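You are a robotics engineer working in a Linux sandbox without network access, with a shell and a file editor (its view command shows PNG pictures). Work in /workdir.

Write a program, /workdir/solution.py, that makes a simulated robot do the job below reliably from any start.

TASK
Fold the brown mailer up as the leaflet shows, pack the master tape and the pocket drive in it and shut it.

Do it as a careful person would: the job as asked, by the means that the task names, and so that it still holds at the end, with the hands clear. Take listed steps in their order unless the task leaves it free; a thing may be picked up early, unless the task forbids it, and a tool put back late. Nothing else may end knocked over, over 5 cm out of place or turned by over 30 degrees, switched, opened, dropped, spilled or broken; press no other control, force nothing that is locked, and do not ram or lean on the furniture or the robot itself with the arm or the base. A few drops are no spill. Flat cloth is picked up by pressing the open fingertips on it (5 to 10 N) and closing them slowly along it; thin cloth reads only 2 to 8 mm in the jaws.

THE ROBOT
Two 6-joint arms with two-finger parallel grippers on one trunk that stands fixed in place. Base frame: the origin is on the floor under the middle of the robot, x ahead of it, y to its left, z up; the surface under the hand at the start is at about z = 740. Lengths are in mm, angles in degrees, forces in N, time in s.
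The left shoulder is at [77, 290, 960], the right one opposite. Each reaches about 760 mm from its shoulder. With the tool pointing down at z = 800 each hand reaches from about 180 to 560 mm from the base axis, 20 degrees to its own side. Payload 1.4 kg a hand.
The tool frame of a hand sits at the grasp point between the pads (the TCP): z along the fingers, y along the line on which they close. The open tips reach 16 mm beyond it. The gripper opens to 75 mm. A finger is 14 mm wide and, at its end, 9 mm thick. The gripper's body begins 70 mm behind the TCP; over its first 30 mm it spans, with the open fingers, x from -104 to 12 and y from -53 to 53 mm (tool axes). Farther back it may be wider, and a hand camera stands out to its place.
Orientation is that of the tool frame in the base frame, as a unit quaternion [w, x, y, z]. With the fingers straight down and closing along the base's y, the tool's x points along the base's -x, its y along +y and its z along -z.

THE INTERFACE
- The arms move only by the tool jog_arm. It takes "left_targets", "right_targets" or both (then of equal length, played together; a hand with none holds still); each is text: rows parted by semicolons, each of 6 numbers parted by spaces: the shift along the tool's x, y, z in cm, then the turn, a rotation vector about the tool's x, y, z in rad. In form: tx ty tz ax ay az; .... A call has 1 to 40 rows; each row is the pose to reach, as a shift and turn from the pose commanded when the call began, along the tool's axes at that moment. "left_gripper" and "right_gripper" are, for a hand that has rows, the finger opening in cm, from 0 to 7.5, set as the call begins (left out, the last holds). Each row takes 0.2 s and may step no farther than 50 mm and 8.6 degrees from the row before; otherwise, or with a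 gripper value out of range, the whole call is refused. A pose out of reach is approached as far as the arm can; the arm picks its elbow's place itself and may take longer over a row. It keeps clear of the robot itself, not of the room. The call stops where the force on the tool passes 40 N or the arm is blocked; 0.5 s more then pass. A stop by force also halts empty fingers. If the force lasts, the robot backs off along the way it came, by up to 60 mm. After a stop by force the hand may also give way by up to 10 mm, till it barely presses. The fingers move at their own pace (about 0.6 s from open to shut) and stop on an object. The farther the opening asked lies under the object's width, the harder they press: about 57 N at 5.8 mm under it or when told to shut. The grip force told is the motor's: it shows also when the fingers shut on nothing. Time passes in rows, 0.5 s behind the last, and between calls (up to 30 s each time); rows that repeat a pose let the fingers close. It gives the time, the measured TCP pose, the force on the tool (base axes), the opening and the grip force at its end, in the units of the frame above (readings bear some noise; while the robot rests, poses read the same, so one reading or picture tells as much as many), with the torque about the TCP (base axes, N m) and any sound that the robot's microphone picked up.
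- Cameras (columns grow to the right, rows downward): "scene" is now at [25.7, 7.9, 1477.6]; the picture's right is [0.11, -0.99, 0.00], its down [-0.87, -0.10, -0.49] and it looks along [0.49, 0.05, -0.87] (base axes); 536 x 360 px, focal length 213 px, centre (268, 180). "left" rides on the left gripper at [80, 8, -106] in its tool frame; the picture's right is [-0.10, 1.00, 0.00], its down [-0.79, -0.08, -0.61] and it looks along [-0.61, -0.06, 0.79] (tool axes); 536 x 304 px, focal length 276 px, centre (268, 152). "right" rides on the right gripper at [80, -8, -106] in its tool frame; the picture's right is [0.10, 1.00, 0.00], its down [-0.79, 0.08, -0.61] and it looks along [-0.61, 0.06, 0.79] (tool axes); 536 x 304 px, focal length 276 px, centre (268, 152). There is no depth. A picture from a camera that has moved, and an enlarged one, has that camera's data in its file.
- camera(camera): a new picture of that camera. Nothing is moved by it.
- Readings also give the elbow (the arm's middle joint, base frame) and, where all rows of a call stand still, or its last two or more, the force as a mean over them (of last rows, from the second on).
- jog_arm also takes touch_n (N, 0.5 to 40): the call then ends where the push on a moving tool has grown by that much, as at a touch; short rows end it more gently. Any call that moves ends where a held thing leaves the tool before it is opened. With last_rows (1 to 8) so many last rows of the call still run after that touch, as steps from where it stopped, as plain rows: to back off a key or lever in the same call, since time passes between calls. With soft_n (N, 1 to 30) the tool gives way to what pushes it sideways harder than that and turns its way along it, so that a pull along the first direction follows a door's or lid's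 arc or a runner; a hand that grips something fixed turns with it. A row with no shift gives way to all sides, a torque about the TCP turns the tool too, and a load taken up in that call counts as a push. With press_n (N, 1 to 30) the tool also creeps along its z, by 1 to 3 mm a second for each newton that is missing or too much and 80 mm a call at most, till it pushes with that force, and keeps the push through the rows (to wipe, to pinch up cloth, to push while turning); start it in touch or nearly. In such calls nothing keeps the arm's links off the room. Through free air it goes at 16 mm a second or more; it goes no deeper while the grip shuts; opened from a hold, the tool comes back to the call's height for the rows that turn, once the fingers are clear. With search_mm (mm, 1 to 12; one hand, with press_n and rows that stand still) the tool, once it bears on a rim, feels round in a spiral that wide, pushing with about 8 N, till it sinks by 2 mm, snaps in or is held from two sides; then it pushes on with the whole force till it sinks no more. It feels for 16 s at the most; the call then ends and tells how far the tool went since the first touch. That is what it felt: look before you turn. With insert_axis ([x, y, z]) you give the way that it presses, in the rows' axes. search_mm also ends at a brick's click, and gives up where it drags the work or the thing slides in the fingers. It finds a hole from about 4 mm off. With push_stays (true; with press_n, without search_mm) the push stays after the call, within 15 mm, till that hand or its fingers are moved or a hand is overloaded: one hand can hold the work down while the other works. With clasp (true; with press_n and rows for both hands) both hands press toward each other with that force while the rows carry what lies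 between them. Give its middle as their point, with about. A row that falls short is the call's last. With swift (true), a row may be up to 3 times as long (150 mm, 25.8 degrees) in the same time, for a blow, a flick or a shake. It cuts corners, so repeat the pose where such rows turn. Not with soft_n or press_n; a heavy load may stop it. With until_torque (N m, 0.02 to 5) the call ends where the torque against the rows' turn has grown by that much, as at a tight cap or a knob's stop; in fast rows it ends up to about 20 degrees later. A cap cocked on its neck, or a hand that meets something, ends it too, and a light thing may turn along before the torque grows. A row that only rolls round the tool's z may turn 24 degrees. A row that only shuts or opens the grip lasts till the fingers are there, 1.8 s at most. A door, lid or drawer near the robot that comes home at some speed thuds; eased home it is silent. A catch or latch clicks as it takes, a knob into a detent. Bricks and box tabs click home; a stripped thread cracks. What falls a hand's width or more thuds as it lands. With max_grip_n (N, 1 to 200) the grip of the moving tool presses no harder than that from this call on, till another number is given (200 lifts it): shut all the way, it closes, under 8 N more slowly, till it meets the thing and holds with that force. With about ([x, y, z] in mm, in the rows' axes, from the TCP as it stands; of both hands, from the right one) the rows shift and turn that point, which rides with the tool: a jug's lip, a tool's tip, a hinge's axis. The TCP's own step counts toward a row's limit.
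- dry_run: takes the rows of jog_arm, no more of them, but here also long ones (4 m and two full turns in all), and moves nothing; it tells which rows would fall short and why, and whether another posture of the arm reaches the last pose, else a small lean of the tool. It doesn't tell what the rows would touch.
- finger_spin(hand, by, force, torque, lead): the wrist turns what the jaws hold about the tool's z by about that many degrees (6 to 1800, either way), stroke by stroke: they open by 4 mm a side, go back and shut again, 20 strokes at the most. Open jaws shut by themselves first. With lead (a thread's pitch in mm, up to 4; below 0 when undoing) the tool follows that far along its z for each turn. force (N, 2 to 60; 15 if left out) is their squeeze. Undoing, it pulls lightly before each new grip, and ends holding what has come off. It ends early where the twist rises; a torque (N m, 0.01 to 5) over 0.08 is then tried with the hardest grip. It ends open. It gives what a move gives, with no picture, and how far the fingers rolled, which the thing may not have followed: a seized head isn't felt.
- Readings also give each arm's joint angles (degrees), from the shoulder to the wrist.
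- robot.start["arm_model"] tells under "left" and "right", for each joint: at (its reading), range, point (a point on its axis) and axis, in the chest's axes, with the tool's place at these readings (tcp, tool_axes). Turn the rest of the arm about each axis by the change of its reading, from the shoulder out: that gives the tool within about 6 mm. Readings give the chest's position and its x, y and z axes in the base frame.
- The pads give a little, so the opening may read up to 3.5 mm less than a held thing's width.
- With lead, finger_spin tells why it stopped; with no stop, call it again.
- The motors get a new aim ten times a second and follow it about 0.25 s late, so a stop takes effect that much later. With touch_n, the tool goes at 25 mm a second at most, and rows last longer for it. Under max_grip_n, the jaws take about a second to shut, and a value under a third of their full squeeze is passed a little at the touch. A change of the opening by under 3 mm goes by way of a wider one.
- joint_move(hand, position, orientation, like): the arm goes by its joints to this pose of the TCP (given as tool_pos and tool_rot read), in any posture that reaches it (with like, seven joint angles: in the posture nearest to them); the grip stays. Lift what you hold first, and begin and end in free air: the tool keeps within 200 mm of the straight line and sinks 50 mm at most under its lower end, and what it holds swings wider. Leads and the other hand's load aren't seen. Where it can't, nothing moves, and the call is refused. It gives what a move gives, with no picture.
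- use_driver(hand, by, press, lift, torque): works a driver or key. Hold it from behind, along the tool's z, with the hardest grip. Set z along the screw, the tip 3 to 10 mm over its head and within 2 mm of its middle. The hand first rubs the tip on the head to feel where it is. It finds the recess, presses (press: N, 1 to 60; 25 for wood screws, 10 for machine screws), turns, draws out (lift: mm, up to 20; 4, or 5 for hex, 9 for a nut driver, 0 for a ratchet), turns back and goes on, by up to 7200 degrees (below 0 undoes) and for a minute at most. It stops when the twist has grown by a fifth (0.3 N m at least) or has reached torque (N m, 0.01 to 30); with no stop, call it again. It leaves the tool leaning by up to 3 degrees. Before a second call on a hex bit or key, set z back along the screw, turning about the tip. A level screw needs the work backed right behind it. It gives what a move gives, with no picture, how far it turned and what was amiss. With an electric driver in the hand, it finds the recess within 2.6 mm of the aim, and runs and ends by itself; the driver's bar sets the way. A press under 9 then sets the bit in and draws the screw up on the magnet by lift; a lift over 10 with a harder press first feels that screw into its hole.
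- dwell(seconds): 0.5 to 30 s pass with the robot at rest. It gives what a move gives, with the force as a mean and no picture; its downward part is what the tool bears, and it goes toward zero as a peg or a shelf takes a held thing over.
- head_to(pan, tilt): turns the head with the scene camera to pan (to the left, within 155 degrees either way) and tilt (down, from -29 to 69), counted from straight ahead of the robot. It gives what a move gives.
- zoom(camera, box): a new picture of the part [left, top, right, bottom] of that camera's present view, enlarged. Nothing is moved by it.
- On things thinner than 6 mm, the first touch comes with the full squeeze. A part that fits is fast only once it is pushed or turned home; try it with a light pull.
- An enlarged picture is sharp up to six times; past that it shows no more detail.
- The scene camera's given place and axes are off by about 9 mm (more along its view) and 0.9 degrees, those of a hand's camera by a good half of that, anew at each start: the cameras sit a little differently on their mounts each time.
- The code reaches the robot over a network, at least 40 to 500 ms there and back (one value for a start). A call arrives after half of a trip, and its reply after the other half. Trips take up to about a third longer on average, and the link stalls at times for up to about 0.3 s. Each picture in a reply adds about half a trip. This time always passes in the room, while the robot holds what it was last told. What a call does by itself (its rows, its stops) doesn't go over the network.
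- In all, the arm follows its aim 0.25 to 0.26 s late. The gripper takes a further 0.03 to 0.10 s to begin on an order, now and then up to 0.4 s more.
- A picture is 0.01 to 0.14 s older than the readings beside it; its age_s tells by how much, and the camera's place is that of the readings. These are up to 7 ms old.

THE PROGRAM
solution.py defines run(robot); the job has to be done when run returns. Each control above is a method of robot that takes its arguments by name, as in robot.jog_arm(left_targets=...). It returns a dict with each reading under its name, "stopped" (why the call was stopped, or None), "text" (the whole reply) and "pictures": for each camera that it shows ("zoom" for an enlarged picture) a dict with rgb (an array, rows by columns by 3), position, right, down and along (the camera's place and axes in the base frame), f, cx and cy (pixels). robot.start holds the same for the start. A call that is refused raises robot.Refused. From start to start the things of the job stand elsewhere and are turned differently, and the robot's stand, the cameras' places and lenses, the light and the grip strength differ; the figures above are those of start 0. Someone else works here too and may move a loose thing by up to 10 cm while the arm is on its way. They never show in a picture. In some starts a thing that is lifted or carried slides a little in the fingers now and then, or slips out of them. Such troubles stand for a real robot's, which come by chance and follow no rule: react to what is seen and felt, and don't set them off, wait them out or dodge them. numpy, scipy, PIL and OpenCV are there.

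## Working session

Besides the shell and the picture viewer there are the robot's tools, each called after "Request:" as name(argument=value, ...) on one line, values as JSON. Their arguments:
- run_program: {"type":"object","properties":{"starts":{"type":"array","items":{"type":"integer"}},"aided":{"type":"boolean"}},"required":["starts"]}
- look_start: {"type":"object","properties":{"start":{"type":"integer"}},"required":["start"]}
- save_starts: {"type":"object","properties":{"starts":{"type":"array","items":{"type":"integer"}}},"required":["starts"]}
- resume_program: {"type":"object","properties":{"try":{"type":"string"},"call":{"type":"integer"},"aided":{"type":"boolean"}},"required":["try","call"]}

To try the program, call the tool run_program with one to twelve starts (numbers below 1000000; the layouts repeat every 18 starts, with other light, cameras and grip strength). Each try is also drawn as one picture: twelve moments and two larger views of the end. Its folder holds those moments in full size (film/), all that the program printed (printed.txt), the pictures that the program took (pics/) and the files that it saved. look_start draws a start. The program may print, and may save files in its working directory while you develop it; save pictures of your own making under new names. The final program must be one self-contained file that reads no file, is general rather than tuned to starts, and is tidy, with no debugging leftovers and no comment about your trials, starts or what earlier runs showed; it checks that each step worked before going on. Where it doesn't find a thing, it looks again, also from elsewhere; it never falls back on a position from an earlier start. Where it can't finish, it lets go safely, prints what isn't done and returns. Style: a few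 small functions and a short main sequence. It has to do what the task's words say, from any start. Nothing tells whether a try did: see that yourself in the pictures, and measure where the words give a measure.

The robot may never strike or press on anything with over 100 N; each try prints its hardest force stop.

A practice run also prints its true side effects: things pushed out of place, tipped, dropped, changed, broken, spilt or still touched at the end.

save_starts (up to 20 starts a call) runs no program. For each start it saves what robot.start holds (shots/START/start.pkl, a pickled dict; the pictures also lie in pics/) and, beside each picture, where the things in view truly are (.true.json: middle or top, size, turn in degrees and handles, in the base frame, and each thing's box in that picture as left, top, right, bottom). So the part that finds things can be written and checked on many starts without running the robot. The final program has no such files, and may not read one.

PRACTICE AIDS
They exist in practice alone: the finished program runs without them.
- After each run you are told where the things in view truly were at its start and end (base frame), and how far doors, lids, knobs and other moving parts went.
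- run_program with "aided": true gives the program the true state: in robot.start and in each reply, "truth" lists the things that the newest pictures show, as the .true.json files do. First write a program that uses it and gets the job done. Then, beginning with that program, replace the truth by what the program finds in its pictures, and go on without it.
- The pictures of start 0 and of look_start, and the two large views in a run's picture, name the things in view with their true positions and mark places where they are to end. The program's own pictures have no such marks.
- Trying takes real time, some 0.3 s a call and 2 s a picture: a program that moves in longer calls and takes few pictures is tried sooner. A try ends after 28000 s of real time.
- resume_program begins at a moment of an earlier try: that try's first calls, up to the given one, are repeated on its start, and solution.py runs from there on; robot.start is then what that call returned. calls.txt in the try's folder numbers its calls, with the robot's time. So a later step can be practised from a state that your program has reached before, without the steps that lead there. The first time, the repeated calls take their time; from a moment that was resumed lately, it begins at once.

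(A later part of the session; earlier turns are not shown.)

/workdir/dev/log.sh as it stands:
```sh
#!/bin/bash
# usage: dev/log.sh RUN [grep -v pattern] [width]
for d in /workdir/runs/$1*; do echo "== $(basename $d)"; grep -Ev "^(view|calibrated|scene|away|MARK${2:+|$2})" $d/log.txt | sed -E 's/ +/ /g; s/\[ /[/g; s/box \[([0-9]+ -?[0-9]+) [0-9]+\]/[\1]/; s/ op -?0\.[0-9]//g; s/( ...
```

Request:
run_program(starts=[12,30,48,66,84,102], aided=true)

```text
start 12: the program ran to its end; ended at 875 s after 405 calls; force stops 0; side effects: none; picture: runs/047_start12/film.png
truly, at the start (base frame, mm): brown mailer middle [378.0, 2.0, 741.0], turned -80.0 degrees; master tape middle [363.0, -278.0, 748.0], turned -73.0 degrees; brown mailer inside top [382.0, 3.0, 743.0], turned -80.0 degrees; pocket drive middle [552.0, -222.0, 748.0], turned 9.0 degrees; brown mailer left outer wall middle [358.0, 114.0, 741.0], turned to -0.0 degrees (shut 90.0, open 0.0); brown mailer left front ear middle [280.0, 89.0, 741.0], turned to -0.0 degrees (shut 90.0, open 0.0); brown mailer left wall top middle [352.0, 148.0, 741.0], turned to -0.0 degrees (shut 90.0, open 0.0); brown mailer left inner wall middle [346.0, 180.0, 741.0], turned to -0.0 degrees (shut 90.0, open 0.0); brown mailer front wall middle [298.0, -12.0, 741.0], turned to 0.0 degrees (shut 90.0, open 0.0); brown mailer left back ear middle [439.0, 117.0, 741.0], turned to 0.0 degrees (shut 90.0, open 0.0); brown mailer back wall middle [459.0, 17.0, 741.0], turned to -0.0 degrees (shut 90.0, open 0.0); brown mailer right inner wall middle [410.0, -176.0, 741.0], turned to -0.0 degrees (shut 90.0, open 0.0); brown mailer right front ear middle [317.0, -113.0, 741.0], turned to -0.0 degrees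 (shut 90.0, open 0.0); brown mailer right wall top middle [404.0, -143.0, 741.0], turned to -0.0 degrees (shut 90.0, open 0.0); brown mailer right outer wall middle [398.0, -110.0, 741.0], turned to -0.0 degrees (shut 90.0, open 0.0); brown mailer left lid wing middle [521.0, 124.0, 741.0], turned to 0.0 degrees (shut 90.0, open 0.0)
truly, at the end (base frame, mm): brown mailer middle [394.0, 22.0, 741.0], turned -89.0 degrees; master tape middle [395.0, 25.0, 751.0], turned 92.0 degrees; brown mailer inside top [398.0, 22.0, 743.0], turned -89.0 degrees; pocket drive middle [393.0, 23.0, 768.0], turned 92.0 degrees; brown mailer left lid wing middle [449.0, 117.0, 852.0], turned to 0.0 degrees (shut 90.0, open 0.0); brown mailer left wall top middle [392.0, 102.0, 803.0], turned to 79.9 degrees (shut 90.0, open 0.0); brown mailer left front ear middle [362.0, 101.0, 771.0], turned to 89.4 degrees (shut 90.0, open 0.0); brown mailer left outer wall middle [392.0, 105.0, 772.0], turned to 89.6 degrees (shut 90.0, open 0.0); green synth lead middle [378.0, 412.0, 743.0]; brown mailer left inner wall middle [392.0, 98.0, 774.0], turned to 99.4 degrees (shut 90.0, open 0.0); brown mailer right lid wing middle [453.0, -71.0, 852.0], turned to 0.1 degrees (shut 90.0, open 0.0); brown mailer left back ear middle [423.0, 103.0, 772.0], turned to 89.4 degrees (shut 90.0, open 0.0); brown mailer right wall top middle [396.0, -58.0, 803.0], turned to 80.9 degrees (shut 90.0, open 0.0); brown mailer tuck flap middle [432.0, 23.0, 918.0], turned to 54.5 degrees (shut 90.0, open 0.0); green plug middle [473.0, 391.0, 746.0], turned -90.0 degrees; brown mailer right outer wall middle [396.0, -62.0, 772.0], turned to 89.6 degrees (shut 90.0, open 0.0)
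truly, parts that move: brown mailer left outer wall turns from 90 (shut) to 0 (open) degrees: -0 at the start, -0.1 to 90.4 on the way, 89.6 at the end; brown mailer left front ear turns from 90 (shut) to 0 (open) degrees: -0 at the start, -19.6 to 169 on the way, 89.4 at the end; brown mailer left wall top turns from 90 (shut) to 0 (open) degrees: -0 at the start, -0.2 to 95 on the way, 79.9 at the end; brown mailer left inner wall turns from 90 (shut) to 0 (open) degrees: -0 at the start, -0.3 to 111.9 on the way, 99.4 at the end; brown mailer front wall turns from 90 (shut) to 0 (open) degrees: 0 at the start, 0 to 145.3 on the way, 88.2 at the end; brown mailer left back ear turns from 90 (shut) to 0 (open) degrees: 0 at the start, -0.5 to 131.5 on the way, 89.4 at the end; brown mailer back wall turns from 90 (shut) to 0 (open) degrees: -0 at the start, -0 to 92.7 on the way, 86.7 at the end; brown mailer right inner wall turns from 90 (shut) to 0 (open) degrees: -0 at the start, -0.2 to 111.7 on the way, 98.3 at the end

start 30: the program ran to its end; ended at 740 s after 350 calls; force stops 0; side effects: none; picture: runs/047_start30/film.png
truly, at the start (base frame, mm): brown mailer middle [378.0, 2.0, 741.0], turned -80.0 degrees; master tape middle [363.0, -278.0, 748.0], turned -73.0 degrees; brown mailer inside top [382.0, 3.0, 743.0], turned -80.0 degrees; pocket drive middle [552.0, -222.0, 748.0], turned 9.0 degrees; green synth lead middle [378.0, 412.0, 743.0]; red synth lead middle [378.0, 501.0, 743.0]; green plug middle [473.0, 433.0, 746.0], turned -90.0 degrees; red plug middle [473.0, 480.0, 746.0], turned -90.0 degrees; green plug middle [473.0, 391.0, 746.0], turned -90.0 degrees; red plug middle [473.0, 522.0, 746.0], turned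 -90.0 degrees; brown mailer right inner wall middle [410.0, -176.0, 741.0], turned to -0.0 degrees (shut 90.0, open 0.0); white plug middle [474.0, 569.0, 746.0], turned -90.0 degrees; brown mailer right front ear middle [317.0, -113.0, 741.0], turned to -0.0 degrees (shut 90.0, open 0.0); brown mailer right wall top middle [404.0, -143.0, 741.0], turned to -0.0 degrees (shut 90.0, open 0.0); brown mailer right outer wall middle [398.0, -110.0, 741.0], turned to -0.0 degrees (shut 90.0, open 0.0); brown mailer right back ear middle [475.0, -84.0, 741.0], turned to 0.0 degrees (shut 90.0, open 0.0)
truly, at the end (base frame, mm): brown mailer middle [378.0, 27.0, 741.0], turned -87.0 degrees; master tape middle [377.0, 32.0, 751.0], turned 92.0 degrees; brown mailer inside top [382.0, 27.0, 743.0], turned -87.0 degrees; pocket drive middle [378.0, 29.0, 768.0], turned 92.0 degrees; brown mailer left lid wing middle [433.0, 124.0, 852.0], turned to -0.4 degrees (shut 90.0, open 0.0); brown mailer left wall top middle [375.0, 107.0, 803.0], turned to 79.3 degrees (shut 90.0, open 0.0); brown mailer left front ear middle [345.0, 106.0, 771.0], turned to 89.4 degrees (shut 90.0, open 0.0); brown mailer left outer wall middle [375.0, 111.0, 772.0], turned to 89.6 degrees (shut 90.0, open 0.0); brown mailer left inner wall middle [375.0, 103.0, 774.0], turned to 99.9 degrees (shut 90.0, open 0.0); green synth lead middle [378.0, 412.0, 743.0]; brown mailer right lid wing middle [442.0, -64.0, 852.0], turned to 0.1 degrees (shut 90.0, open 0.0); brown mailer left back ear middle [406.0, 109.0, 772.0], turned to 89.4 degrees (shut 90.0, open 0.0); brown mailer right wall top middle [382.0, -53.0, 803.0], turned to 80.8 degrees (shut 90.0, open 0.0); brown mailer tuck flap middle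 [419.0, 29.0, 918.0], turned to 56.3 degrees (shut 90.0, open 0.0); brown mailer right front ear middle [352.0, -54.0, 771.0], turned to 89.4 degrees (shut 90.0, open 0.0); green plug middle [473.0, 391.0, 746.0], turned -90.0 degrees
truly, parts that move: brown mailer right inner wall turns from 90 (shut) to 0 (open) degrees: -0 at the start, -0 to 111.4 on the way, 98.5 at the end; brown mailer right front ear turns from 90 (shut) to 0 (open) degrees: -0 at the start, -20.2 to 169.5 on the way, 89.4 at the end; brown mailer right wall top turns from 90 (shut) to 0 (open) degrees: -0 at the start, -0 to 97.8 on the way, 80.8 at the end; brown mailer right outer wall turns from 90 (shut) to 0 (open) degrees: -0 at the start, -0.1 to 90.4 on the way, 89.6 at the end; brown mailer right back ear turns from 90 (shut) to 0 (open) degrees: 0 at the start, -0.1 to 138.6 on the way, 89.4 at the end; brown mailer left inner wall turns from 90 (shut) to 0 (open) degrees: -0 at the start, -0.3 to 112 on the way, 99.9 at the end; brown mailer left wall top turns from 90 (shut) to 0 (open) degrees: -0 at the start, -0.2 to 97.2 on the way, 79.3 at the end; brown mailer left outer wall turns from 90 (shut) to 0 (open) degrees: -0 at the start, -0 to 90.4 on the way, 89.6 at the end

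start 48: the program ran to its end; ended at 849 s after 461 calls; force stops 0; side effects: none; picture: runs/047_start48/film.png
truly, at the start (base frame, mm): brown mailer middle [378.0, 2.0, 741.0], turned -80.0 degrees; master tape middle [363.0, -278.0, 748.0], turned -73.0 degrees; brown mailer inside top [382.0, 3.0, 743.0], turned -80.0 degrees; pocket drive middle [552.0, -222.0, 748.0], turned 9.0 degrees; brown mailer right inner wall middle [410.0, -176.0, 741.0], turned to -0.0 degrees (shut 90.0, open 0.0); brown mailer right wall top middle [404.0, -143.0, 741.0], turned to -0.0 degrees (shut 90.0, open 0.0); brown mailer right outer wall middle [398.0, -110.0, 741.0], turned to -0.0 degrees (shut 90.0, open 0.0); brown mailer right front ear middle [317.0, -113.0, 741.0], turned to -0.0 degrees (shut 90.0, open 0.0); brown mailer left front ear middle [280.0, 89.0, 741.0], turned to -0.0 degrees (shut 90.0, open 0.0); brown mailer front wall middle [298.0, -12.0, 741.0], turned to 0.0 degrees (shut 90.0, open 0.0); brown mailer left outer wall middle [358.0, 114.0, 741.0], turned to -0.0 degrees (shut 90.0, open 0.0); brown mailer left wall top middle [352.0, 148.0, 741.0], turned to -0.0 degrees (shut 90.0, open 0.0); brown mailer right back ear middle [475.0, -84.0, 741.0], turned to 0.0 degrees (shut 90.0, open 0.0); brown mailer left inner wall middle [346.0, 180.0, 741.0], turned to -0.0 degrees (shut 90.0, open 0.0); brown mailer left back ear middle [439.0, 117.0, 741.0], turned to 0.0 degrees (shut 90.0, open 0.0); brown mailer back wall middle [459.0, 17.0, 741.0], turned to -0.0 degrees (shut 90.0, open 0.0)
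truly, at the end (base frame, mm): brown mailer middle [420.0, -9.0, 741.0], turned -93.0 degrees; brown mailer inside top [424.0, -9.0, 743.0], turned -93.0 degrees; green synth lead middle [378.0, 412.0, 743.0]; brown mailer right wall top middle [416.0, -89.0, 803.0], turned to 80.9 degrees (shut 90.0, open 0.0); brown mailer right front ear middle [383.0, -87.0, 773.0], turned to 89.5 degrees (shut 90.0, open 0.0); brown mailer left wall top middle [424.0, 71.0, 803.0], turned to 80.8 degrees (shut 90.0, open 0.0); brown mailer right outer wall middle [416.0, -92.0, 772.0], turned to 89.6 degrees (shut 90.0, open 0.0); brown mailer left front ear middle [391.0, 73.0, 773.0], turned to 89.4 degrees (shut 90.0, open 0.0); brown mailer right inner wall middle [416.0, -85.0, 774.0], turned to 98.4 degrees (shut 90.0, open 0.0); brown mailer right lid wing middle [418.0, -78.0, 778.0], turned to 96.3 degrees (shut 90.0, open 0.0); green plug middle [473.0, 391.0, 746.0], turned -90.0 degrees; brown mailer left outer wall middle [424.0, 75.0, 772.0], turned to 89.6 degrees (shut 90.0, open 0.0); brown mailer right back ear middle [444.0, -90.0, 770.0], turned to 89.5 degrees (shut 90.0, open 0.0); brown mailer left inner wall middle [424.0, 67.0, 774.0], turned to 98.4 degrees (shut 90.0, open 0.0); brown mailer left lid wing middle [425.0, 60.0, 778.0], turned to 97.7 degrees (shut 90.0, open 0.0); brown mailer left back ear middle [452.0, 70.0, 770.0], turned to 89.5 degrees (shut 90.0, open 0.0)
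truly, parts that move: brown mailer right inner wall turns from 90 (shut) to 0 (open) degrees: -0 at the start, -0.1 to 112.1 on the way, 98.4 at the end; brown mailer right wall top turns from 90 (shut) to 0 (open) degrees: -0 at the start, -0.4 to 97.5 on the way, 80.9 at the end; brown mailer right outer wall turns from 90 (shut) to 0 (open) degrees: -0 at the start, -0.1 to 90.4 on the way, 89.6 at the end; brown mailer right front ear turns from 90 (shut) to 0 (open) degrees: -0 at the start, -19.9 to 169.8 on the way, 89.5 at the end; brown mailer left front ear turns from 90 (shut) to 0 (open) degrees: -0 at the start, -19.9 to 170.2 on the way, 89.4 at the end; brown mailer front wall turns from 90 (shut) to 0 (open) degrees: 0 at the start, 0 to 145.5 on the way, 82.5 at the end; brown mailer left outer wall turns from 90 (shut) to 0 (open) degrees: -0 at the start, -0.3 to 90.4 on the way, 89.6 at the end; brown mailer left wall top turns from 90 (shut) to 0 (open) degrees: -0 at the start, -0.4 to 99.2 on the way, 80.8 at the end

start 66: the program ran to its end; ended at 642 s after 347 calls; force stops 0; side effects: none; picture: runs/047_start66/film.png
truly, at the start (base frame, mm): brown mailer middle [378.0, 2.0, 741.0], turned -80.0 degrees; master tape middle [363.0, -278.0, 748.0], turned -73.0 degrees; brown mailer inside top [382.0, 3.0, 743.0], turned -80.0 degrees; pocket drive middle [552.0, -222.0, 748.0], turned 9.0 degrees; green synth lead middle [378.0, 412.0, 743.0]; red synth lead middle [378.0, 501.0, 743.0]; green plug middle [473.0, 433.0, 746.0], turned -90.0 degrees; red plug middle [473.0, 480.0, 746.0], turned -90.0 degrees; green plug middle [473.0, 391.0, 746.0], turned -90.0 degrees; red plug middle [473.0, 522.0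, 746.0], turned -90.0 degrees; brown mailer right inner wall middle [410.0, -176.0, 741.0], turned to -0.0 degrees (shut 90.0, open 0.0); brown mailer right front ear middle [317.0, -113.0, 741.0], turned to -0.0 degrees (shut 90.0, open 0.0); brown mailer right wall top middle [404.0, -143.0, 741.0], turned to -0.0 degrees (shut 90.0, open 0.0); white plug middle [474.0, 569.0, 746.0], turned -90.0 degrees; brown mailer right outer wall middle [398.0, -110.0, 741.0], turned to -0.0 degrees (shut 90.0, open 0.0); brown mailer right back ear middle [475.0, -84.0, 741.0], turned to 0.0 degrees (shut 90.0, open 0.0)
truly, at the end (base frame, mm): brown mailer middle [398.0, 24.0, 741.0], turned -89.0 degrees; master tape middle [400.0, 26.0, 751.0], turned 90.0 degrees; brown mailer inside top [402.0, 24.0, 743.0], turned -89.0 degrees; pocket drive middle [397.0, 20.0, 768.0], turned 91.0 degrees; brown mailer left lid wing middle [455.0, 119.0, 852.0], turned to -0.3 degrees (shut 90.0, open 0.0); brown mailer left wall top middle [397.0, 104.0, 803.0], turned to 80.5 degrees (shut 90.0, open 0.0); brown mailer left front ear middle [368.0, 103.0, 771.0], turned to 89.4 degrees (shut 90.0, open 0.0); brown mailer left outer wall middle [397.0, 107.0, 772.0], turned to 89.6 degrees (shut 90.0, open 0.0); green synth lead middle [378.0, 412.0, 743.0]; brown mailer left inner wall middle [397.0, 100.0, 774.0], turned to 98.7 degrees (shut 90.0, open 0.0); brown mailer right lid wing middle [458.0, -70.0, 852.0], turned to 0.1 degrees (shut 90.0, open 0.0); brown mailer left back ear middle [428.0, 104.0, 772.0], turned to 89.4 degrees (shut 90.0, open 0.0); brown mailer right wall top middle [399.0, -56.0, 803.0], turned to 80.2 degrees (shut 90.0, open 0.0); brown mailer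 tuck flap middle [438.0, 24.0, 918.0], turned to 55.2 degrees (shut 90.0, open 0.0); green plug middle [473.0, 391.0, 746.0], turned -90.0 degrees; brown mailer right outer wall middle [399.0, -60.0, 772.0], turned to 89.6 degrees (shut 90.0, open 0.0)
truly, parts that move: brown mailer right inner wall turns from 90 (shut) to 0 (open) degrees: -0 at the start, -0.1 to 111.1 on the way, 99 at the end; brown mailer right front ear turns from 90 (shut) to 0 (open) degrees: -0 at the start, -22 to 170.1 on the way, 89.5 at the end; brown mailer right wall top turns from 90 (shut) to 0 (open) degrees: -0 at the start, -0.4 to 98.2 on the way, 80.2 at the end; brown mailer right outer wall turns from 90 (shut) to 0 (open) degrees: -0 at the start, -0.1 to 90.4 on the way, 89.6 at the end; brown mailer right back ear turns from 90 (shut) to 0 (open) degrees: 0 at the start, -0.9 to 145.5 on the way, 89.4 at the end; brown mailer left inner wall turns from 90 (shut) to 0 (open) degrees: -0 at the start, -0.1 to 111.6 on the way, 98.7 at the end; brown mailer left wall top turns from 90 (shut) to 0 (open) degrees: -0 at the start, -0.2 to 99.1 on the way, 80.5 at the end; brown mailer left outer wall turns from 90 (shut) to 0 (open) degrees: -0 at the start, -0 to 90.4 on the way, 89.6 at the end

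start 84: the program ran to its end; ended at 666 s after 304 calls; force stops 0; side effects: none; picture: runs/047_start84/film.png
truly, at the start (base frame, mm): brown mailer middle [378.0, 2.0, 741.0], turned -80.0 degrees; master tape middle [363.0, -278.0, 748.0], turned -73.0 degrees; brown mailer inside top [382.0, 3.0, 743.0], turned -80.0 degrees; pocket drive middle [552.0, -222.0, 748.0], turned 9.0 degrees; green synth lead middle [378.0, 412.0, 743.0]; brown mailer right inner wall middle [410.0, -176.0, 741.0], turned to -0.0 degrees (shut 90.0, open 0.0); brown mailer right front ear middle [317.0, -113.0, 741.0], turned to -0.0 degrees (shut 90.0, open 0.0); red synth lead middle [378.0, 501.0, 743.0]; brown mailer right wall top middle [404.0, -143.0, 741.0], turned to -0.0 degrees (shut 90.0, open 0.0); brown mailer right outer wall middle [398.0, -110.0, 741.0], turned to -0.0 degrees (shut 90.0, open 0.0); green plug middle [473.0, 391.0, 746.0], turned -90.0 degrees; green plug middle [473.0, 433.0, 746.0], turned -90.0 degrees; red plug middle [473.0, 522.0, 746.0], turned -90.0 degrees; brown mailer right back ear middle [475.0, -84.0, 741.0], turned to 0.0 degrees (shut 90.0, open 0.0); brown mailer front wall middle [298.0, -12.0, 741.0], turned to 0.0 degrees (shut 90.0, open 0.0); brown mailer left inner wall middle [346.0, 180.0, 741.0], turned to -0.0 degrees (shut 90.0, open 0.0)
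truly, at the end (base frame, mm): brown mailer middle [393.0, 29.0, 741.0], turned -89.0 degrees; master tape middle [395.0, 29.0, 751.0], turned 91.0 degrees; brown mailer inside top [397.0, 29.0, 743.0], turned -89.0 degrees; pocket drive middle [393.0, 28.0, 768.0], turned 90.0 degrees; brown mailer left lid wing middle [449.0, 124.0, 852.0], turned to -0.7 degrees (shut 90.0, open 0.0); brown mailer left wall top middle [392.0, 109.0, 803.0], turned to 81.7 degrees (shut 90.0, open 0.0); brown mailer left front ear middle [361.0, 109.0, 772.0], turned to 89.4 degrees (shut 90.0, open 0.0); green synth lead middle [378.0, 412.0, 743.0]; brown mailer left outer wall middle [392.0, 112.0, 772.0], turned to 89.6 degrees (shut 90.0, open 0.0); brown mailer left inner wall middle [392.0, 105.0, 774.0], turned to 97.6 degrees (shut 90.0, open 0.0); brown mailer right lid wing middle [451.0, -65.0, 852.0], turned to 0.1 degrees (shut 90.0, open 0.0); brown mailer left back ear middle [422.0, 109.0, 772.0], turned to 89.4 degrees (shut 90.0, open 0.0); brown mailer right wall top middle [394.0, -51.0, 803.0], turned to 80.4 degrees (shut 90.0, open 0.0); brown mailer tuck flap middle [430.0, 29.0, 917.0], turned to 57.1 degrees (shut 90.0, open 0.0); green plug middle [473.0, 391.0, 746.0], turned -90.0 degrees; brown mailer right front ear middle [363.0, -52.0, 772.0], turned to 89.4 degrees (shut 90.0, open 0.0)
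truly, parts that move: brown mailer right inner wall turns from 90 (shut) to 0 (open) degrees: -0 at the start, -0.2 to 111.9 on the way, 98.9 at the end; brown mailer right front ear turns from 90 (shut) to 0 (open) degrees: -0 at the start, -19.1 to 169.8 on the way, 89.4 at the end; brown mailer right wall top turns from 90 (shut) to 0 (open) degrees: -0 at the start, -0 to 97.8 on the way, 80.4 at the end; brown mailer right outer wall turns from 90 (shut) to 0 (open) degrees: -0 at the start, -0.1 to 90.4 on the way, 89.6 at the end; brown mailer right back ear turns from 90 (shut) to 0 (open) degrees: 0 at the start, -0.7 to 139.5 on the way, 89.4 at the end; brown mailer front wall turns from 90 (shut) to 0 (open) degrees: 0 at the start, 0 to 145.1 on the way, 85.8 at the end; brown mailer left inner wall turns from 90 (shut) to 0 (open) degrees: -0 at the start, -0.2 to 112.3 on the way, 97.6 at the end; brown mailer left wall top turns from 90 (shut) to 0 (open) degrees: -0 at the start, -0.2 to 96.8 on the way, 81.7 at the end

start 102: the program ran to its end; ended at 709 s after 304 calls; force stops 0; side effects: none; picture: runs/047_start102/film.png
truly, at the start (base frame, mm): brown mailer middle [378.0, 2.0, 741.0], turned -80.0 degrees; master tape middle [363.0, -278.0, 748.0], turned -73.0 degrees; brown mailer inside top [382.0, 3.0, 743.0], turned -80.0 degrees; pocket drive middle [552.0, -222.0, 748.0], turned 9.0 degrees; brown mailer front wall middle [298.0, -12.0, 741.0], turned to 0.0 degrees (shut 90.0, open 0.0); brown mailer left front ear middle [280.0, 89.0, 741.0], turned to -0.0 degrees (shut 90.0, open 0.0); brown mailer right inner wall middle [410.0, -176.0, 741.0], turned to -0.0 degrees (shut 90.0, open 0.0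); brown mailer right wall top middle [404.0, -143.0, 741.0], turned to -0.0 degrees (shut 90.0, open 0.0); brown mailer right front ear middle [317.0, -113.0, 741.0], turned to -0.0 degrees (shut 90.0, open 0.0); brown mailer left outer wall middle [358.0, 114.0, 741.0], turned to -0.0 degrees (shut 90.0, open 0.0); brown mailer right outer wall middle [398.0, -110.0, 741.0], turned to -0.0 degrees (shut 90.0, open 0.0); brown mailer left wall top middle [352.0, 148.0, 741.0], turned to -0.0 degrees (shut 90.0, open 0.0); brown mailer left inner wall middle [346.0, 180.0, 741.0], turned to -0.0 degrees (shut 90.0, open 0.0); brown mailer back wall middle [459.0, 17.0, 741.0], turned to -0.0 degrees (shut 90.0, open 0.0); brown mailer left back ear middle [439.0, 117.0, 741.0], turned to 0.0 degrees (shut 90.0, open 0.0); brown mailer right back ear middle [475.0, -84.0, 741.0], turned to 0.0 degrees (shut 90.0, open 0.0)
truly, at the end (base frame, mm): brown mailer middle [402.0, 35.0, 741.0], turned -91.0 degrees; master tape middle [339.0, -396.0, 748.0], turned -73.0 degrees; brown mailer inside top [406.0, 35.0, 743.0], turned -91.0 degrees; pocket drive middle [474.0, -395.0, 748.0], turned 8.0 degrees; brown mailer left lid wing middle [462.0, 128.0, 852.0], turned to -5.2 degrees (shut 90.0, open 0.0); brown mailer left inner wall middle [406.0, 216.0, 741.0], turned to 0.0 degrees (shut 90.0, open 0.0); brown mailer left wall top middle [405.0, 183.0, 742.0], turned to -0.1 degrees (shut 90.0, open 0.0); green synth lead middle [378.0, 412.0, 743.0]; brown mailer left front ear middle [374.0, 113.0, 771.0], turned to 96.1 degrees (shut 90.0, open 0.0); brown mailer left outer wall middle [404.0, 149.0, 742.0], turned to 0.0 degrees (shut 90.0, open 0.0); brown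 mailer right lid wing middle [456.0, -60.0, 852.0], turned to -0.4 degrees (shut 90.0, open 0.0); brown mailer left back ear middle [434.0, 116.0, 772.0], turned to 86.3 degrees (shut 90.0, open 0.0); brown mailer right wall top middle [400.0, -45.0, 803.0], turned to 80.4 degrees (shut 90.0, open 0.0); green plug middle [473.0, 391.0, 746.0], turned -90.0 degrees; brown mailer right front ear middle [371.0, -44.0, 771.0], turned to 89.4 degrees (shut 90.0, open 0.0); brown mailer tuck flap middle [460.0, 34.0, 929.0], turned to 0.6 degrees (shut 90.0, open 0.0)
truly, parts that move: brown mailer front wall turns from 90 (shut) to 0 (open) degrees: 0 at the start, 0 to 144.6 on the way, 89.2 at the end; brown mailer left front ear turns from 90 (shut) to 0 (open) degrees: -0 at the start, -17.7 to 167.4 on the way, 96.1 at the end; brown mailer right inner wall turns from 90 (shut) to 0 (open) degrees: -0 at the start, -0 to 112.1 on the way, 98.8 at the end; brown mailer right wall top turns from 90 (shut) to 0 (open) degrees: -0 at the start, -0 to 97.3 on the way, 80.4 at the end; brown mailer right front ear turns from 90 (shut) to 0 (open) degrees: -0 at the start, -17.7 to 170.5 on the way, 89.4 at the end; brown mailer left outer wall turns from 90 (shut) to 0 (open) degrees: -0 at the start, -0 to 1 on the way, 0 at the end; brown mailer right outer wall turns from 90 (shut) to 0 (open) degrees: -0 at the start, -0.1 to 90.4 on the way, 89.6 at the end; brown mailer left wall top turns from 90 (shut) to 0 (open) degrees: -0 at the start, -0.2 to 0.2 on the way, -0.1 at the end
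```

```bash
cd /workdir && for s in 48 12 30; do echo "=== $s"; sed -n '/MARK packed/,$p' runs/047_start$s/log.txt | grep -v '^away' | sed -E 's/ +/ /g; s/\[ /[/g; s/box \[([0-9]+ -?[0-9]+) [0-9]+\]/[\1]/; s/ op -?0\.[0-9]//g; s/([0-9])\.[0-9]?([] ])/\1\2/g' | sed -E 's/ (rfe|rbe|lfe|lbe|row|low|rwt|lwt|riw|liw)=[^ ]*//g' | cut -c1-170; done
```

```text
=== 48
MARK packed 376
clamp #381 t=670 [391 19] -88/0 bw=86 l=5 tf=-1 llw=-1 L [-59 53 114 ] F [0 0 -14] op 2.4
look #382 fit 0.92 box [388 21 740] -87 err [-2 2] 0 tilt 0 fw=85(88) bw=88(86) llw=5(-1)
tuck 20 #384 t=678 [390 22] -92/0 bw=86 l=8 tf=20 R [14 67 192] F [0 -5 -0] op 53 L [-60 55 113] F [0 6 -14] op 2 LIMIT {'trail left': np.float64(14.6)}
tuck 68 #385 t=680 [390 22] -92/0 bw=86 l=8 tf=61 R [14 49 172 ] F [1 -3 -3] op 53 L [-59 54 114] F [0 2 -14] op 2 LIMIT {'trail left': np.float64(13.9)}
tuck 117 #386 t=682 [391 22] -91/0 bw=86 l=7 tf=118 R [20 38 130] F [-1 2 -5 ] op 54 L [-57 53 114] F [-0 -1 -13] op 2.3
rest #388 t=690 [392 21] -90/0 bw=86 l=6 tf=69 R [63 70 224] F [0 0 0] op 53 L [-57 53 114] F [-0 -1 -13] op 2.3
look #394 fit 0.94 box [388 21 740] -89 err [-2 1] 0 tilt 0 fw=85(88?) bw=87(87?) tf=64(69)
MARK tuck 394
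held #399 t=708 [391 20] -90/1 bw=87 l=1 tf=69? llw=0 rlw=0? L [-22 -59 47] F [-0 1 -15] op 2.3
look #400 fit 0.95 box [388 21 740] -89 err [-2 1] 0 tilt 1 fw=84(88) bw=87(87) tf=65(69?)
wing 20 #402 t=716 [391 20] -90/3 bw=91 l=1? tf=69? llw=0? rlw=31 R [103 54 95] F [0 -2 0] op 51 L [-21 -60 47] F [-0 1 -15] op 2.3
wing 77 #403 t=717 [391 20] -90/5 bw=91? l=-0 tf=69? llw=0? rlw=81 R [78 36 98] F [-1 -0 0] op 51 L [-21 -60 47] F [-0 1 -15] op 2.3
wing 135 #404 t=719 [391 20] -90/0 bw=82 l=-4 tf=68 llw=0? rlw=140 R [43 70 110] F [-1 0 -0] op 52 L [-21 -60 47] F [-0 1 -15] op 2.3
STOPPED stopped in row 1 (right hand): the held thing left the tool; the commanded pose is now the measured one
pinch #406 t=722 [391 16] -90/2 bw=84 l=4 tf=55 llw=0? rlw=167 R [46 58 108] F [-0 0 -0] op 9 L [-17 -56 56] F [0 1 -18] op 2.3
rest #408 t=730 [392 18] -90/1 bw=84 l=3? tf=55? llw=0? rlw=97 R [147 46 117] F [-0 0 -0 ] op 51 L [-18 -55 54] F [0 1 -17] op 2.3
 TEXT#412 left hand out of reach, approached as far as the arm can: row 4 (row 4: joint 4 at its end (1 is at the shoulder); short by 3 mm and 3 degrees)
look #416 fit 0.72 box [410 -6 740] -93 err [-3 2] -1 tilt 0 fw=80(82?) bw=86(84?) l=4(-0?) tf=66(55?) rlw=96(96)
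MARK wingright 416
held #421 t=753 [414 -8] -92/0 bw=84 l=-0? tf=55? llw=0? rlw=96 R [23 -55 48] F [-0 -0 -15] op 2.0
look #422 fit 0.75 box [410 -7 740] -92 err [-3 0] -0 tilt 0 fw=82(84) bw=84(84) l=8(-0) tf=66(55?) rlw=96(96)
wing 18 #424 t=762 [414 -8] -92/1 bw=91 l=-0? tf=55? llw=34 rlw=96 L [-104 55 94] F [0 -2 -0] op 52 R [22 -56 48] F [-0 -0 -15] op 2.0
wing 76 #425 t=764 [413 -8] -92/3 bw=91? l=-0 tf=55? llw=83 rlw=96 L [-77 39 100 ] F [1 -0 0] op 52 R [22 -56 48] F [-0 -0 -15] op 2.0
wing 135 #426 t=765 [415 -9] -93/0 bw=82 l=-4 tf=55 llw=139 rlw=96? L [-44 71 109] F [1 0 -0] op 52 R [22 -55 48] F [-0 -0 -15] op 2.0
pinch #428 t=768 [415 -9] -93/0 bw=82? l=2 tf=52 llw=168 rlw=96? L [-44 59 108] F [0 0 0] op 9 R [22 -55 48] F [-0 -0 -15] op 2.0
rest #430 t=777 [415 -9] -93/0 bw=84 l=2? tf=52? llw=98 rlw=96 L [-146 52 120] F [-0 -0 0] op 52 R [22 -54 48] F [-0 -0 -15] op 2.0
look #436 fit 0.84 box [412 -7 740] -92 err [-3 1] 0 tilt 0 fw=83(85?) bw=86(84?) l=7(2?) tf=65(52?) rlw=95(96) llw=101(98)
MARK wingleft 436
push 82 #438 t=792 [415 -9] -93/0 bw=84 l=5 tf=105 R [21 54 149] F [0 -0 -2] op 54.4
push 108 #439 t=793 [415 -9] -93/0 bw=84 l=6 tf=116 R [20 49 136 ] F [-0 0 -4 ] op 54.6
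straddle #440 t=794 [419 -9] -93/0 bw=84 l=8 tf=116 R [20 46 139] F [-1 1 -4] op 37.5
free #441 t=795 [419 -9] -93/0 bw=84 l=8 tf=116 llw=98 rlw=96 R [18 45 139] F [-0 0 -6] op 37.5
lid 24 #442 t=797 [419 -9] -93/0 fw=85 bw=91 l=18 tf=116 llw=98 rlw=96 R [19 15 131] F [0 0 -6] op 36.4
lid 48 #443 t=799 [419 -9] -93/0 fw=85 bw=91 l=42 tf=116 llw=98 rlw=96 R [19 -10 110] F [-0 0 -3] op 36.4
lid 58 #444 t=800 [419 -9] -92/0 fw=85 bw=91 l=54 tf=116 llw=98 rlw=96 R [19 -18 98 ] F [0 0 -2] op 36.4
STOPPED stopped in row 4 (right hand): the held thing left the tool; the commanded pose is now the measured one
lid 70 #446 t=803 [423 -7] -93/0 fw=85 bw=91 l=67 tf=108 llw=98 rlw=96 R [19 -25 82] F [-0 1 -3] op 36.1
let go #447 t=805 [423 -8] -93/0 fw=82 bw=91 l=70 tf=99 llw=98 rlw=96 R [24 -32 88] F [-0 -1 -1] op 48.1
home #448 t=806 [420 -9] -93/0 fw=82 bw=91 l=91 tf=88 llw=98 rlw=96 R [33 -48 66] F [-1 -0 -6] op 47.8
shut #450 t=819 [420 -9] -93/0 fw=82 bw=91 l=91 tf=88 llw=98 rlw=96 R [23 -41 142] F [0 0 2] op 48.2
look #455 fit 0.91 box [417 -7 740] -92 err [-2 1] 0 tilt 0 fw=82(82?) bw=92(91?) l=84(91?) tf=116(88?) rlw=96(96) llw=102(98?)
look #457 fit 0.87 box [417 -7 740] -92 err [-3 1] 0 tilt 0 fw=82(82?) bw=92(91?) l=82(91?) tf=117(88?) rlw=96(96) llw=102(98?)
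end #457 t=836 [420 -9] -93/0 fw=82? bw=91? l=91? tf=88? llw=98? rlw=96
look #460 fit 0.88 box [417 -7 740] -92 err [-3 1] 0 tilt 0 fw=82(82?) bw=92(91?) l=81(91?) tf=117(88?) rlw=96(96) llw=102(98?)
end #460 t=848 [420 -9] -93/0 fw=82? bw=91? l=91? tf=88? llw=98? rlw=96
=== 12
MARK packed 369
clamp #374 t=797 [392 23] -88/0 bw=85 l=6 tf=1 llw=-2 L [-61 52 114] F [0 1 -14] op 2.4
look #375 fit 0.95 box [387 25 740] -87 err [-4 2] 0 tilt 0 fw=85(88) bw=88(85) llw=-7(-2)
tuck 20 #377 t=806 [390 27] -92/1 bw=85 l=9 tf=25 R [14 66 195] F [0 -5 -1] op 53 L [-59 56 114] F [-0 6 -13] op 2 LIMIT {'trail left': np.float64(14.7)}
tuck 68 #378 t=808 [390 27] -92/0 bw=85 l=8 tf=66 R [14 47 170] F [1 -2 -3] op 53 L [-59 55 114] F [-0 2 -13] op 2 LIMIT {'trail left': np.float64(14.1)}
tuck 117 #379 t=811 [390 27] -92/0 bw=85 l=8 tf=116 R [19 37 129] F [-1 2 -4] op 54 L [-56 53 114] F [-1 -2 -13] op 2.4
rest #381 t=819 [390 26] -91/0 bw=86 l=7 tf=68 R [63 71 225] F [0 0 0] op 53 L [-57 52 114] F [-1 -2 -13] op 2.4
look #387 fit 0.94 box [387 25 740] -89 err [-4 1] 0 tilt 0 fw=85(88?) bw=87(86?) tf=36(68)
clamp #392 t=842 [393 23] -90/0 bw=87 l=4 tf=68 llw=0 L [-57 51 115] F [0 0 -14] op 2.6
look #393 fit 0.94 box [389 26 740] -89 err [-4 3] 0 tilt 0 fw=85(88) bw=88(87) tf=36(68)
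tuck 52 #395 t=851 [393 23] -90/2 bw=87 l=6 tf=71 R [21 26 172] F [-1 -1 -3 ] op 53 L [-56 53 115] F [0 4 -13] op 2 LIMIT {'trail left': np.float64(13.5)}
tuck 84 #396 t=854 [393 23] -90/1 bw=87 l=6 tf=65 R [16 30 172] F [-2 0 -8] op 54 L [-56 53 115] F [0 1 -14 ] op 2.7
tuck 117 #397 t=856 [394 23] -89/0 bw=87 l=4 tf=55 R [15 34 177] F [-5 2 -14 ] op 55 L [-56 52 115] F [0 -1 -14 ] op 2.7
rest #399 t=864 [395 23] -88/0 bw=87 l=4 tf=54 R [62 67 225] F [0 0 0] op 54 L [-56 52 115] F [0 -1 -14] op 2.7
look #405 fit 0.95 box [389 24 740] -88 err [-4 2] 0 tilt 0 fw=86(88?) bw=87(87?) tf=50(54)
GAVE UP the tuck flap did not fold
=== 30
MARK packed 311
clamp #316 t=663 [379 26] -89/0 bw=82 l=8 tf=0 llw=-1 L [-62 52 112] F [0 0 -14] op 2.3
look #317 fit 0.93 box [372 22 740] -88 err [-6 -3] 0 tilt 0 fw=85(88) bw=87(82) llw=15(-1)
tuck 21 #319 t=672 [375 30] -92/3 bw=82 l=13 tf=22 R [15 73 193] F [0 -5 -0] op 53 L [-60 59 112] F [0 6 -13] op 2 LIMIT {'trail left': np.float64(14.7)}
tuck 69 #320 t=674 [375 30] -92/1 bw=82 l=10 tf=64 R [14 54 172] F [1 -3 -3] op 53 L [-59 57 113] F [0 3 -14] op 2 LIMIT {'trail left': np.float64(14.1)}
tuck 117 #321 t=676 [376 29] -91/0 bw=82 l=10 tf=120 R [21 42 130] F [-1 2 -5] op 54 L [-57 55 113 ] F [-0 -1 -13] op 2.3
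rest #323 t=685 [377 28] -90/0 bw=82 l=9 tf=70 R [65 74 222] F [0 0 1] op 53 L [-57 55 113 ] F [-0 -1 -13] op 2.3
look #329 fit 0.89 box [370 23 740] -89 err [-6 -4] 0 tilt 0 fw=85(88?) bw=84(83?) tf=37(70) llw=15(1)
clamp #334 t=706 [376 27] -88/0 bw=84 l=6 tf=70 llw=-0 L [-58 52 114] F [-0 0 -13] op 2.4
look #335 fit 0.88 box [369 23 740] -87 err [-6 -4 ] 0 tilt 0 fw=85(88) bw=87(84) tf=35(70) llw=15(-0)
tuck 51 #337 t=715 [376 27] -88/4 bw=84 l=11 tf=72 R [19 29 173] F [-0 -1 -2] op 53 L [-59 61 113] F [0 4 -14 ] op 2 LIMIT {'trail left': np.float64(13.6)}
tuck 84 #338 t=717 [376 27] -88/3 bw=84 l=10 tf=67 R [17 35 173] F [-2 0 -8] op 54 L [-59 59 113] F [0 1 -14] op 2.4
tuck 117 #339 t=719 [376 27] -88/3 bw=84 l=10 tf=57 R [14 39 178] F [-5 2 -14] op 55 L [-57 59 113] F [-0 -2 -14 ] op 2.4
STOPPED stopped in row 6 (right hand): the held thing left the tool; the commanded pose is now the measured one
rest #342 t=728 [379 27] -87/0 bw=86 l=4 tf=56 R [61 73 223] F [2 -0 1] op 53 L [-57 56 113] F [0 -1 -14] op 2.4
look #350 fit 0.93 box [372 22 740] -87 err [-5 -4] -0 tilt 0 fw=85(88?) bw=85(86?) tf=51(56) llw=7(-0)
GAVE UP the tuck flap did not fold
```

View /workdir/runs/047_start48/film.png

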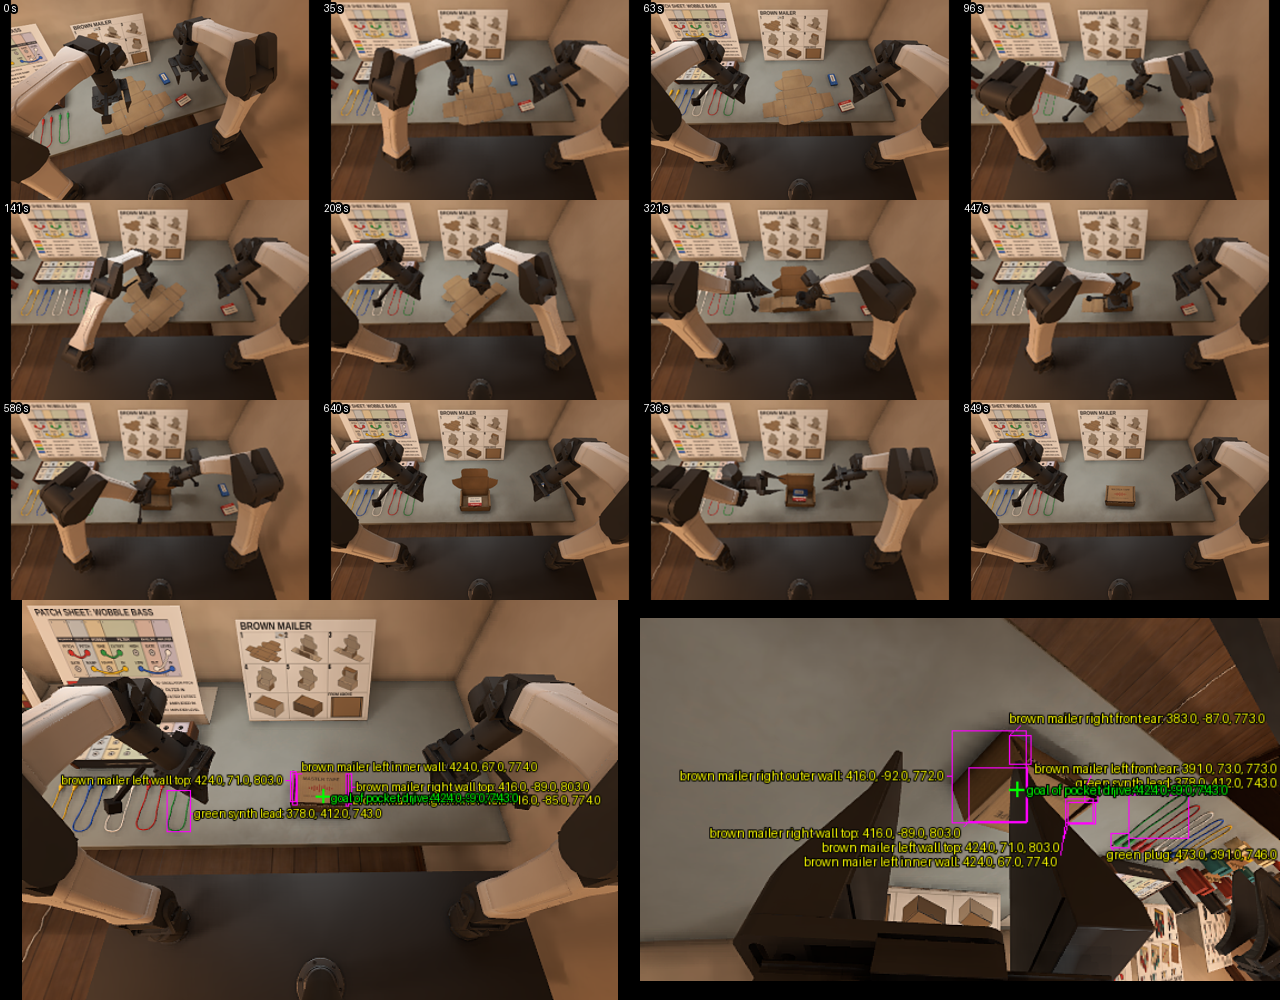

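```bash
cd /workdir
ls runs/047_start48/pics | tail -5; python3 - <<'E'
import cv2,glob,numpy as np
a=[sorted(glob.glob('/workdir/runs/047_start48/pics/*zoom*.png'))[-1],'/workdir/runs/047_start48/look460.png','/workdir/runs/047_start12/look387.png','/workdir/runs/047_start48/look394.png','/workdir/runs/047_start48/look416.png','/workdir/runs/047_start48/look436.png']
im=[cv2.resize(cv2.imread(f),(536,360)) for f in a]
cv2.imwrite('/workdir/pics/s.png',np.vstack([np.hstack(im[:3]),np.hstack(im[3:])]))
E
dev/log.sh 047_start102 'dragged|touch|lift|over|rest|ear|grip' 170 | tail -42
```

```text
504_zoom.png
506_zoom.json
506_zoom.png
507_zoom.json
507_zoom.png
light #194 t=494 [398 26] -88/1 row=90 rwt=69 riw=111 R [81 -11 35] F [0 -0 2 ] op 9.0
stroke #195 t=495 [398 26] -88/0 row=90 rwt=69 riw=111 R [81 -11 34] F [-0 1 -12] op 8.5
stroke #196 t=496 [398 26] -88/0 row=90 rwt=69 riw=111 R [81 -11 34] F [-0 1 -15] op 8.5
stroke #197 t=498 [398 26] -88/0 row=90 rwt=69 riw=111 R [81 -12 34] F [-0 0 -19] op 8.5
shut #199 t=501 [398 26] -88/0 row=90 rwt=69 riw=111 fw=86 bw=91 R [81 -11 33] F [0 0 0] op 8.5
light #202 t=505 [398 26] -88/0 row=90 rwt=69 riw=109 R [81 -11 36] F [0 -0 1] op 10.4
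stroke #203 t=506 [398 26] -88/0 row=90 rwt=70 riw=108 R [79 -12 36] F [-0 1 -15] op 10.4
stroke #204 t=508 [398 26] -88/0 row=90 rwt=70 riw=108 R [81 -14 26] F [1 -0 -13 ] op 10.6
stroke #205 t=509 [398 26] -88/0 row=90 rwt=70 riw=107 R [81 -17 19] F [1 -2 -13] op 11.1
shut #207 t=512 [397 25] -87/0 row=90 rwt=70 riw=108 fw=86 bw=91 R [81 -17 18 ] F [-0 -0 0] op 8.9
light #210 t=517 [393 25] -88/6 row=90 rwt=68 riw=112 R [81 -18 31] F [0 0 2] op 9.1
stroke #211 t=518 [393 26] -88/4 row=90 rwt=68 riw=112 R [82 -18 28] F [0 0 -10] op 9.2
stroke #212 t=520 [393 26] -88/0 row=90 rwt=69 riw=111 R [81 -22 22] F [1 -0 -10] op 9.1
shut #214 t=522 [393 26] -88/0 row=90 rwt=69 riw=111 fw=86 bw=91 R [80 -23 22] F [0 1 -0] op 9.0
light #217 t=527 [393 26] -88/0 row=90 rwt=69 riw=110 R [82 -11 36] F [-0 -0 0] op 9.4
 TEXT#218 heard: click
stroke #218 t=528 [393 26] -88/0 row=90 rwt=81 riw=99 R [81 -10 34] F [-0 0 -16] op 9.7
shut #219 t=530 [393 25] -88/0 row=90 rwt=81 riw=99 fw=86 bw=91 R [82 -11 32] F [0 -0 0] op 9.4
look #226 fit 0.92 box [392 16 740] -88 err [-2 -9 ] 0 tilt 0 fw=85(86?) bw=90(91?) rfe=97(90) rbe=81(90?) row=88(90) rwt=90(81) riw=90(99?) lfe=97(96) lbe=87(86) llw=24(
held #231 t=553 [397 25] -89/0 fw=86 bw=91 l=1 R [60 52 90] F [-0 -0 -15] op 2.2
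look #232 fit 0.90 box [394 16 740] -88 err [-2 -8] 0 tilt 0 fw=85(86) bw=91(91) rfe=97(90) rbe=81(90) row=88(90) rwt=90(81) riw=90(99) lfe=97(96?) lbe=87(86) llw=23(8)
flatten #234 t=561 [399 26] -90/2 llw=-30 l=3 bw=91 L [-105 63 124 ] F [0 2 -1]
flat #235 t=563 [399 26] -90/2 llw=-4 l=3 bw=91 L [-150 7 140] F [-0 -0 0]
FAILED the fingers missed the edge of the left outer wall #238 t=572 [398 26] -90/0 R [60 52 90] F [-0 -0 -15] op 2 L [-185 -17 -0] F [0 -0 -1]
look #244 fit 0.90 box [395 16 740] -89 err [-2 -9] -0 tilt 0 fw=84(86?) bw=90(89?) rfe=97(90) rbe=81(89?) row=88(90) rwt=90(80) riw=90(99?) lfe=96(96) lbe=87(86) llw=23(
carried #250 t=596 [395 32] -90/2 L [-25 -45 42] F [-0 -0 0] op 2.4
look #256 fit 0.90 box [392 22 740] -89 err [-2 -9] 0 tilt 0 fw=87(89?) bw=89(89?) rfe=97(90) rbe=81(89?) row=88(90?) rwt=90(80) riw=90(99?) lfe=97(96) lbe=87(86) llw=23(
held #261 t=616 [398 32] -90/0 fw=89 bw=89 l=3 R [59 54 94] F [0 -0 -15 ] op 2.5
look #262 fit 0.89 box [395 23 740] -90 err [-2 -8] -0 tilt 0 fw=88(89) bw=90(89) rfe=96(90) rbe=81(89) row=88(90) rwt=91(80) riw=90(99) lfe=97(96?) lbe=87(86) llw=23(-4)
flatten #264 t=624 [400 33] -91/1 llw=-31 l=4 bw=89 L [-104 65 123] F [-0 1 -0]
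flat #265 t=626 [400 33] -91/1 llw=-5 l=4 bw=89 L [-150 6 139] F [-0 -0 0]
FAILED the fingers missed the edge of the left outer wall #268 t=635 [400 33] -91/0 R [60 53 94] F [0 -0 -15 ] op 2 L [-193 -22 -1] F [2 0 -2]
look #274 fit 0.91 box [397 23 740] -90 err [-3 -8] 0 tilt 0 fw=88(89?) bw=88(88?) rfe=96(89) rbe=82(89?) row=88(90) rwt=91(80) riw=89(99?) lfe=96(96) lbe=87(86) llw=23(-
carried #280 t=660 [397 35] -90/2 L [-25 -43 42] F [0 0 0 ] op 2.3
look #286 fit 0.92 box [395 25 740] -89 err [-2 -9] 0 tilt 0 fw=88(89?) bw=87(88?) rfe=97(89) rbe=82(89?) row=88(90?) rwt=91(80) riw=90(99?) lfe=97(96) lbe=87(86) llw=22(
held #291 t=680 [400 35] -90/0 fw=89 bw=89 l=2 R [58 52 93 ] F [0 -0 -15] op 2.0
look #292 fit 0.91 box [397 26 740] -90 err [-2 -8] -0 tilt 0 fw=88(89) bw=89(89) rfe=96(90) rbe=82(89) row=88(90) rwt=93(80) riw=92(99) lfe=97(96?) lbe=87(86) llw=22(-4)
flatten #294 t=687 [402 36] -92/2 llw=-31 l=4 bw=89 L [-104 65 124] F [0 2 -1 ]
flat #295 t=689 [402 36] -92/2 llw=-5 l=4 bw=89 L [-148 6 141] F [-0 -0 -0]
FAILED the fingers missed the edge of the left outer wall #298 t=698 [402 36] -91/0 R [59 53 92] F [0 -0 -14] op 2 L [-192 -21 -1] F [1 0 -2]
look #304 fit 0.92 box [398 26 740] -91 err [-3 -8] -0 tilt 0 fw=88(89?) bw=87(87?) rfe=96(89) rbe=82(89?) row=88(90?) rwt=93(80) riw=93(99?) lfe=96(96) lbe=87(86) llw=22
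GAVE UP the left outer wall and the left wall top did not fold
```

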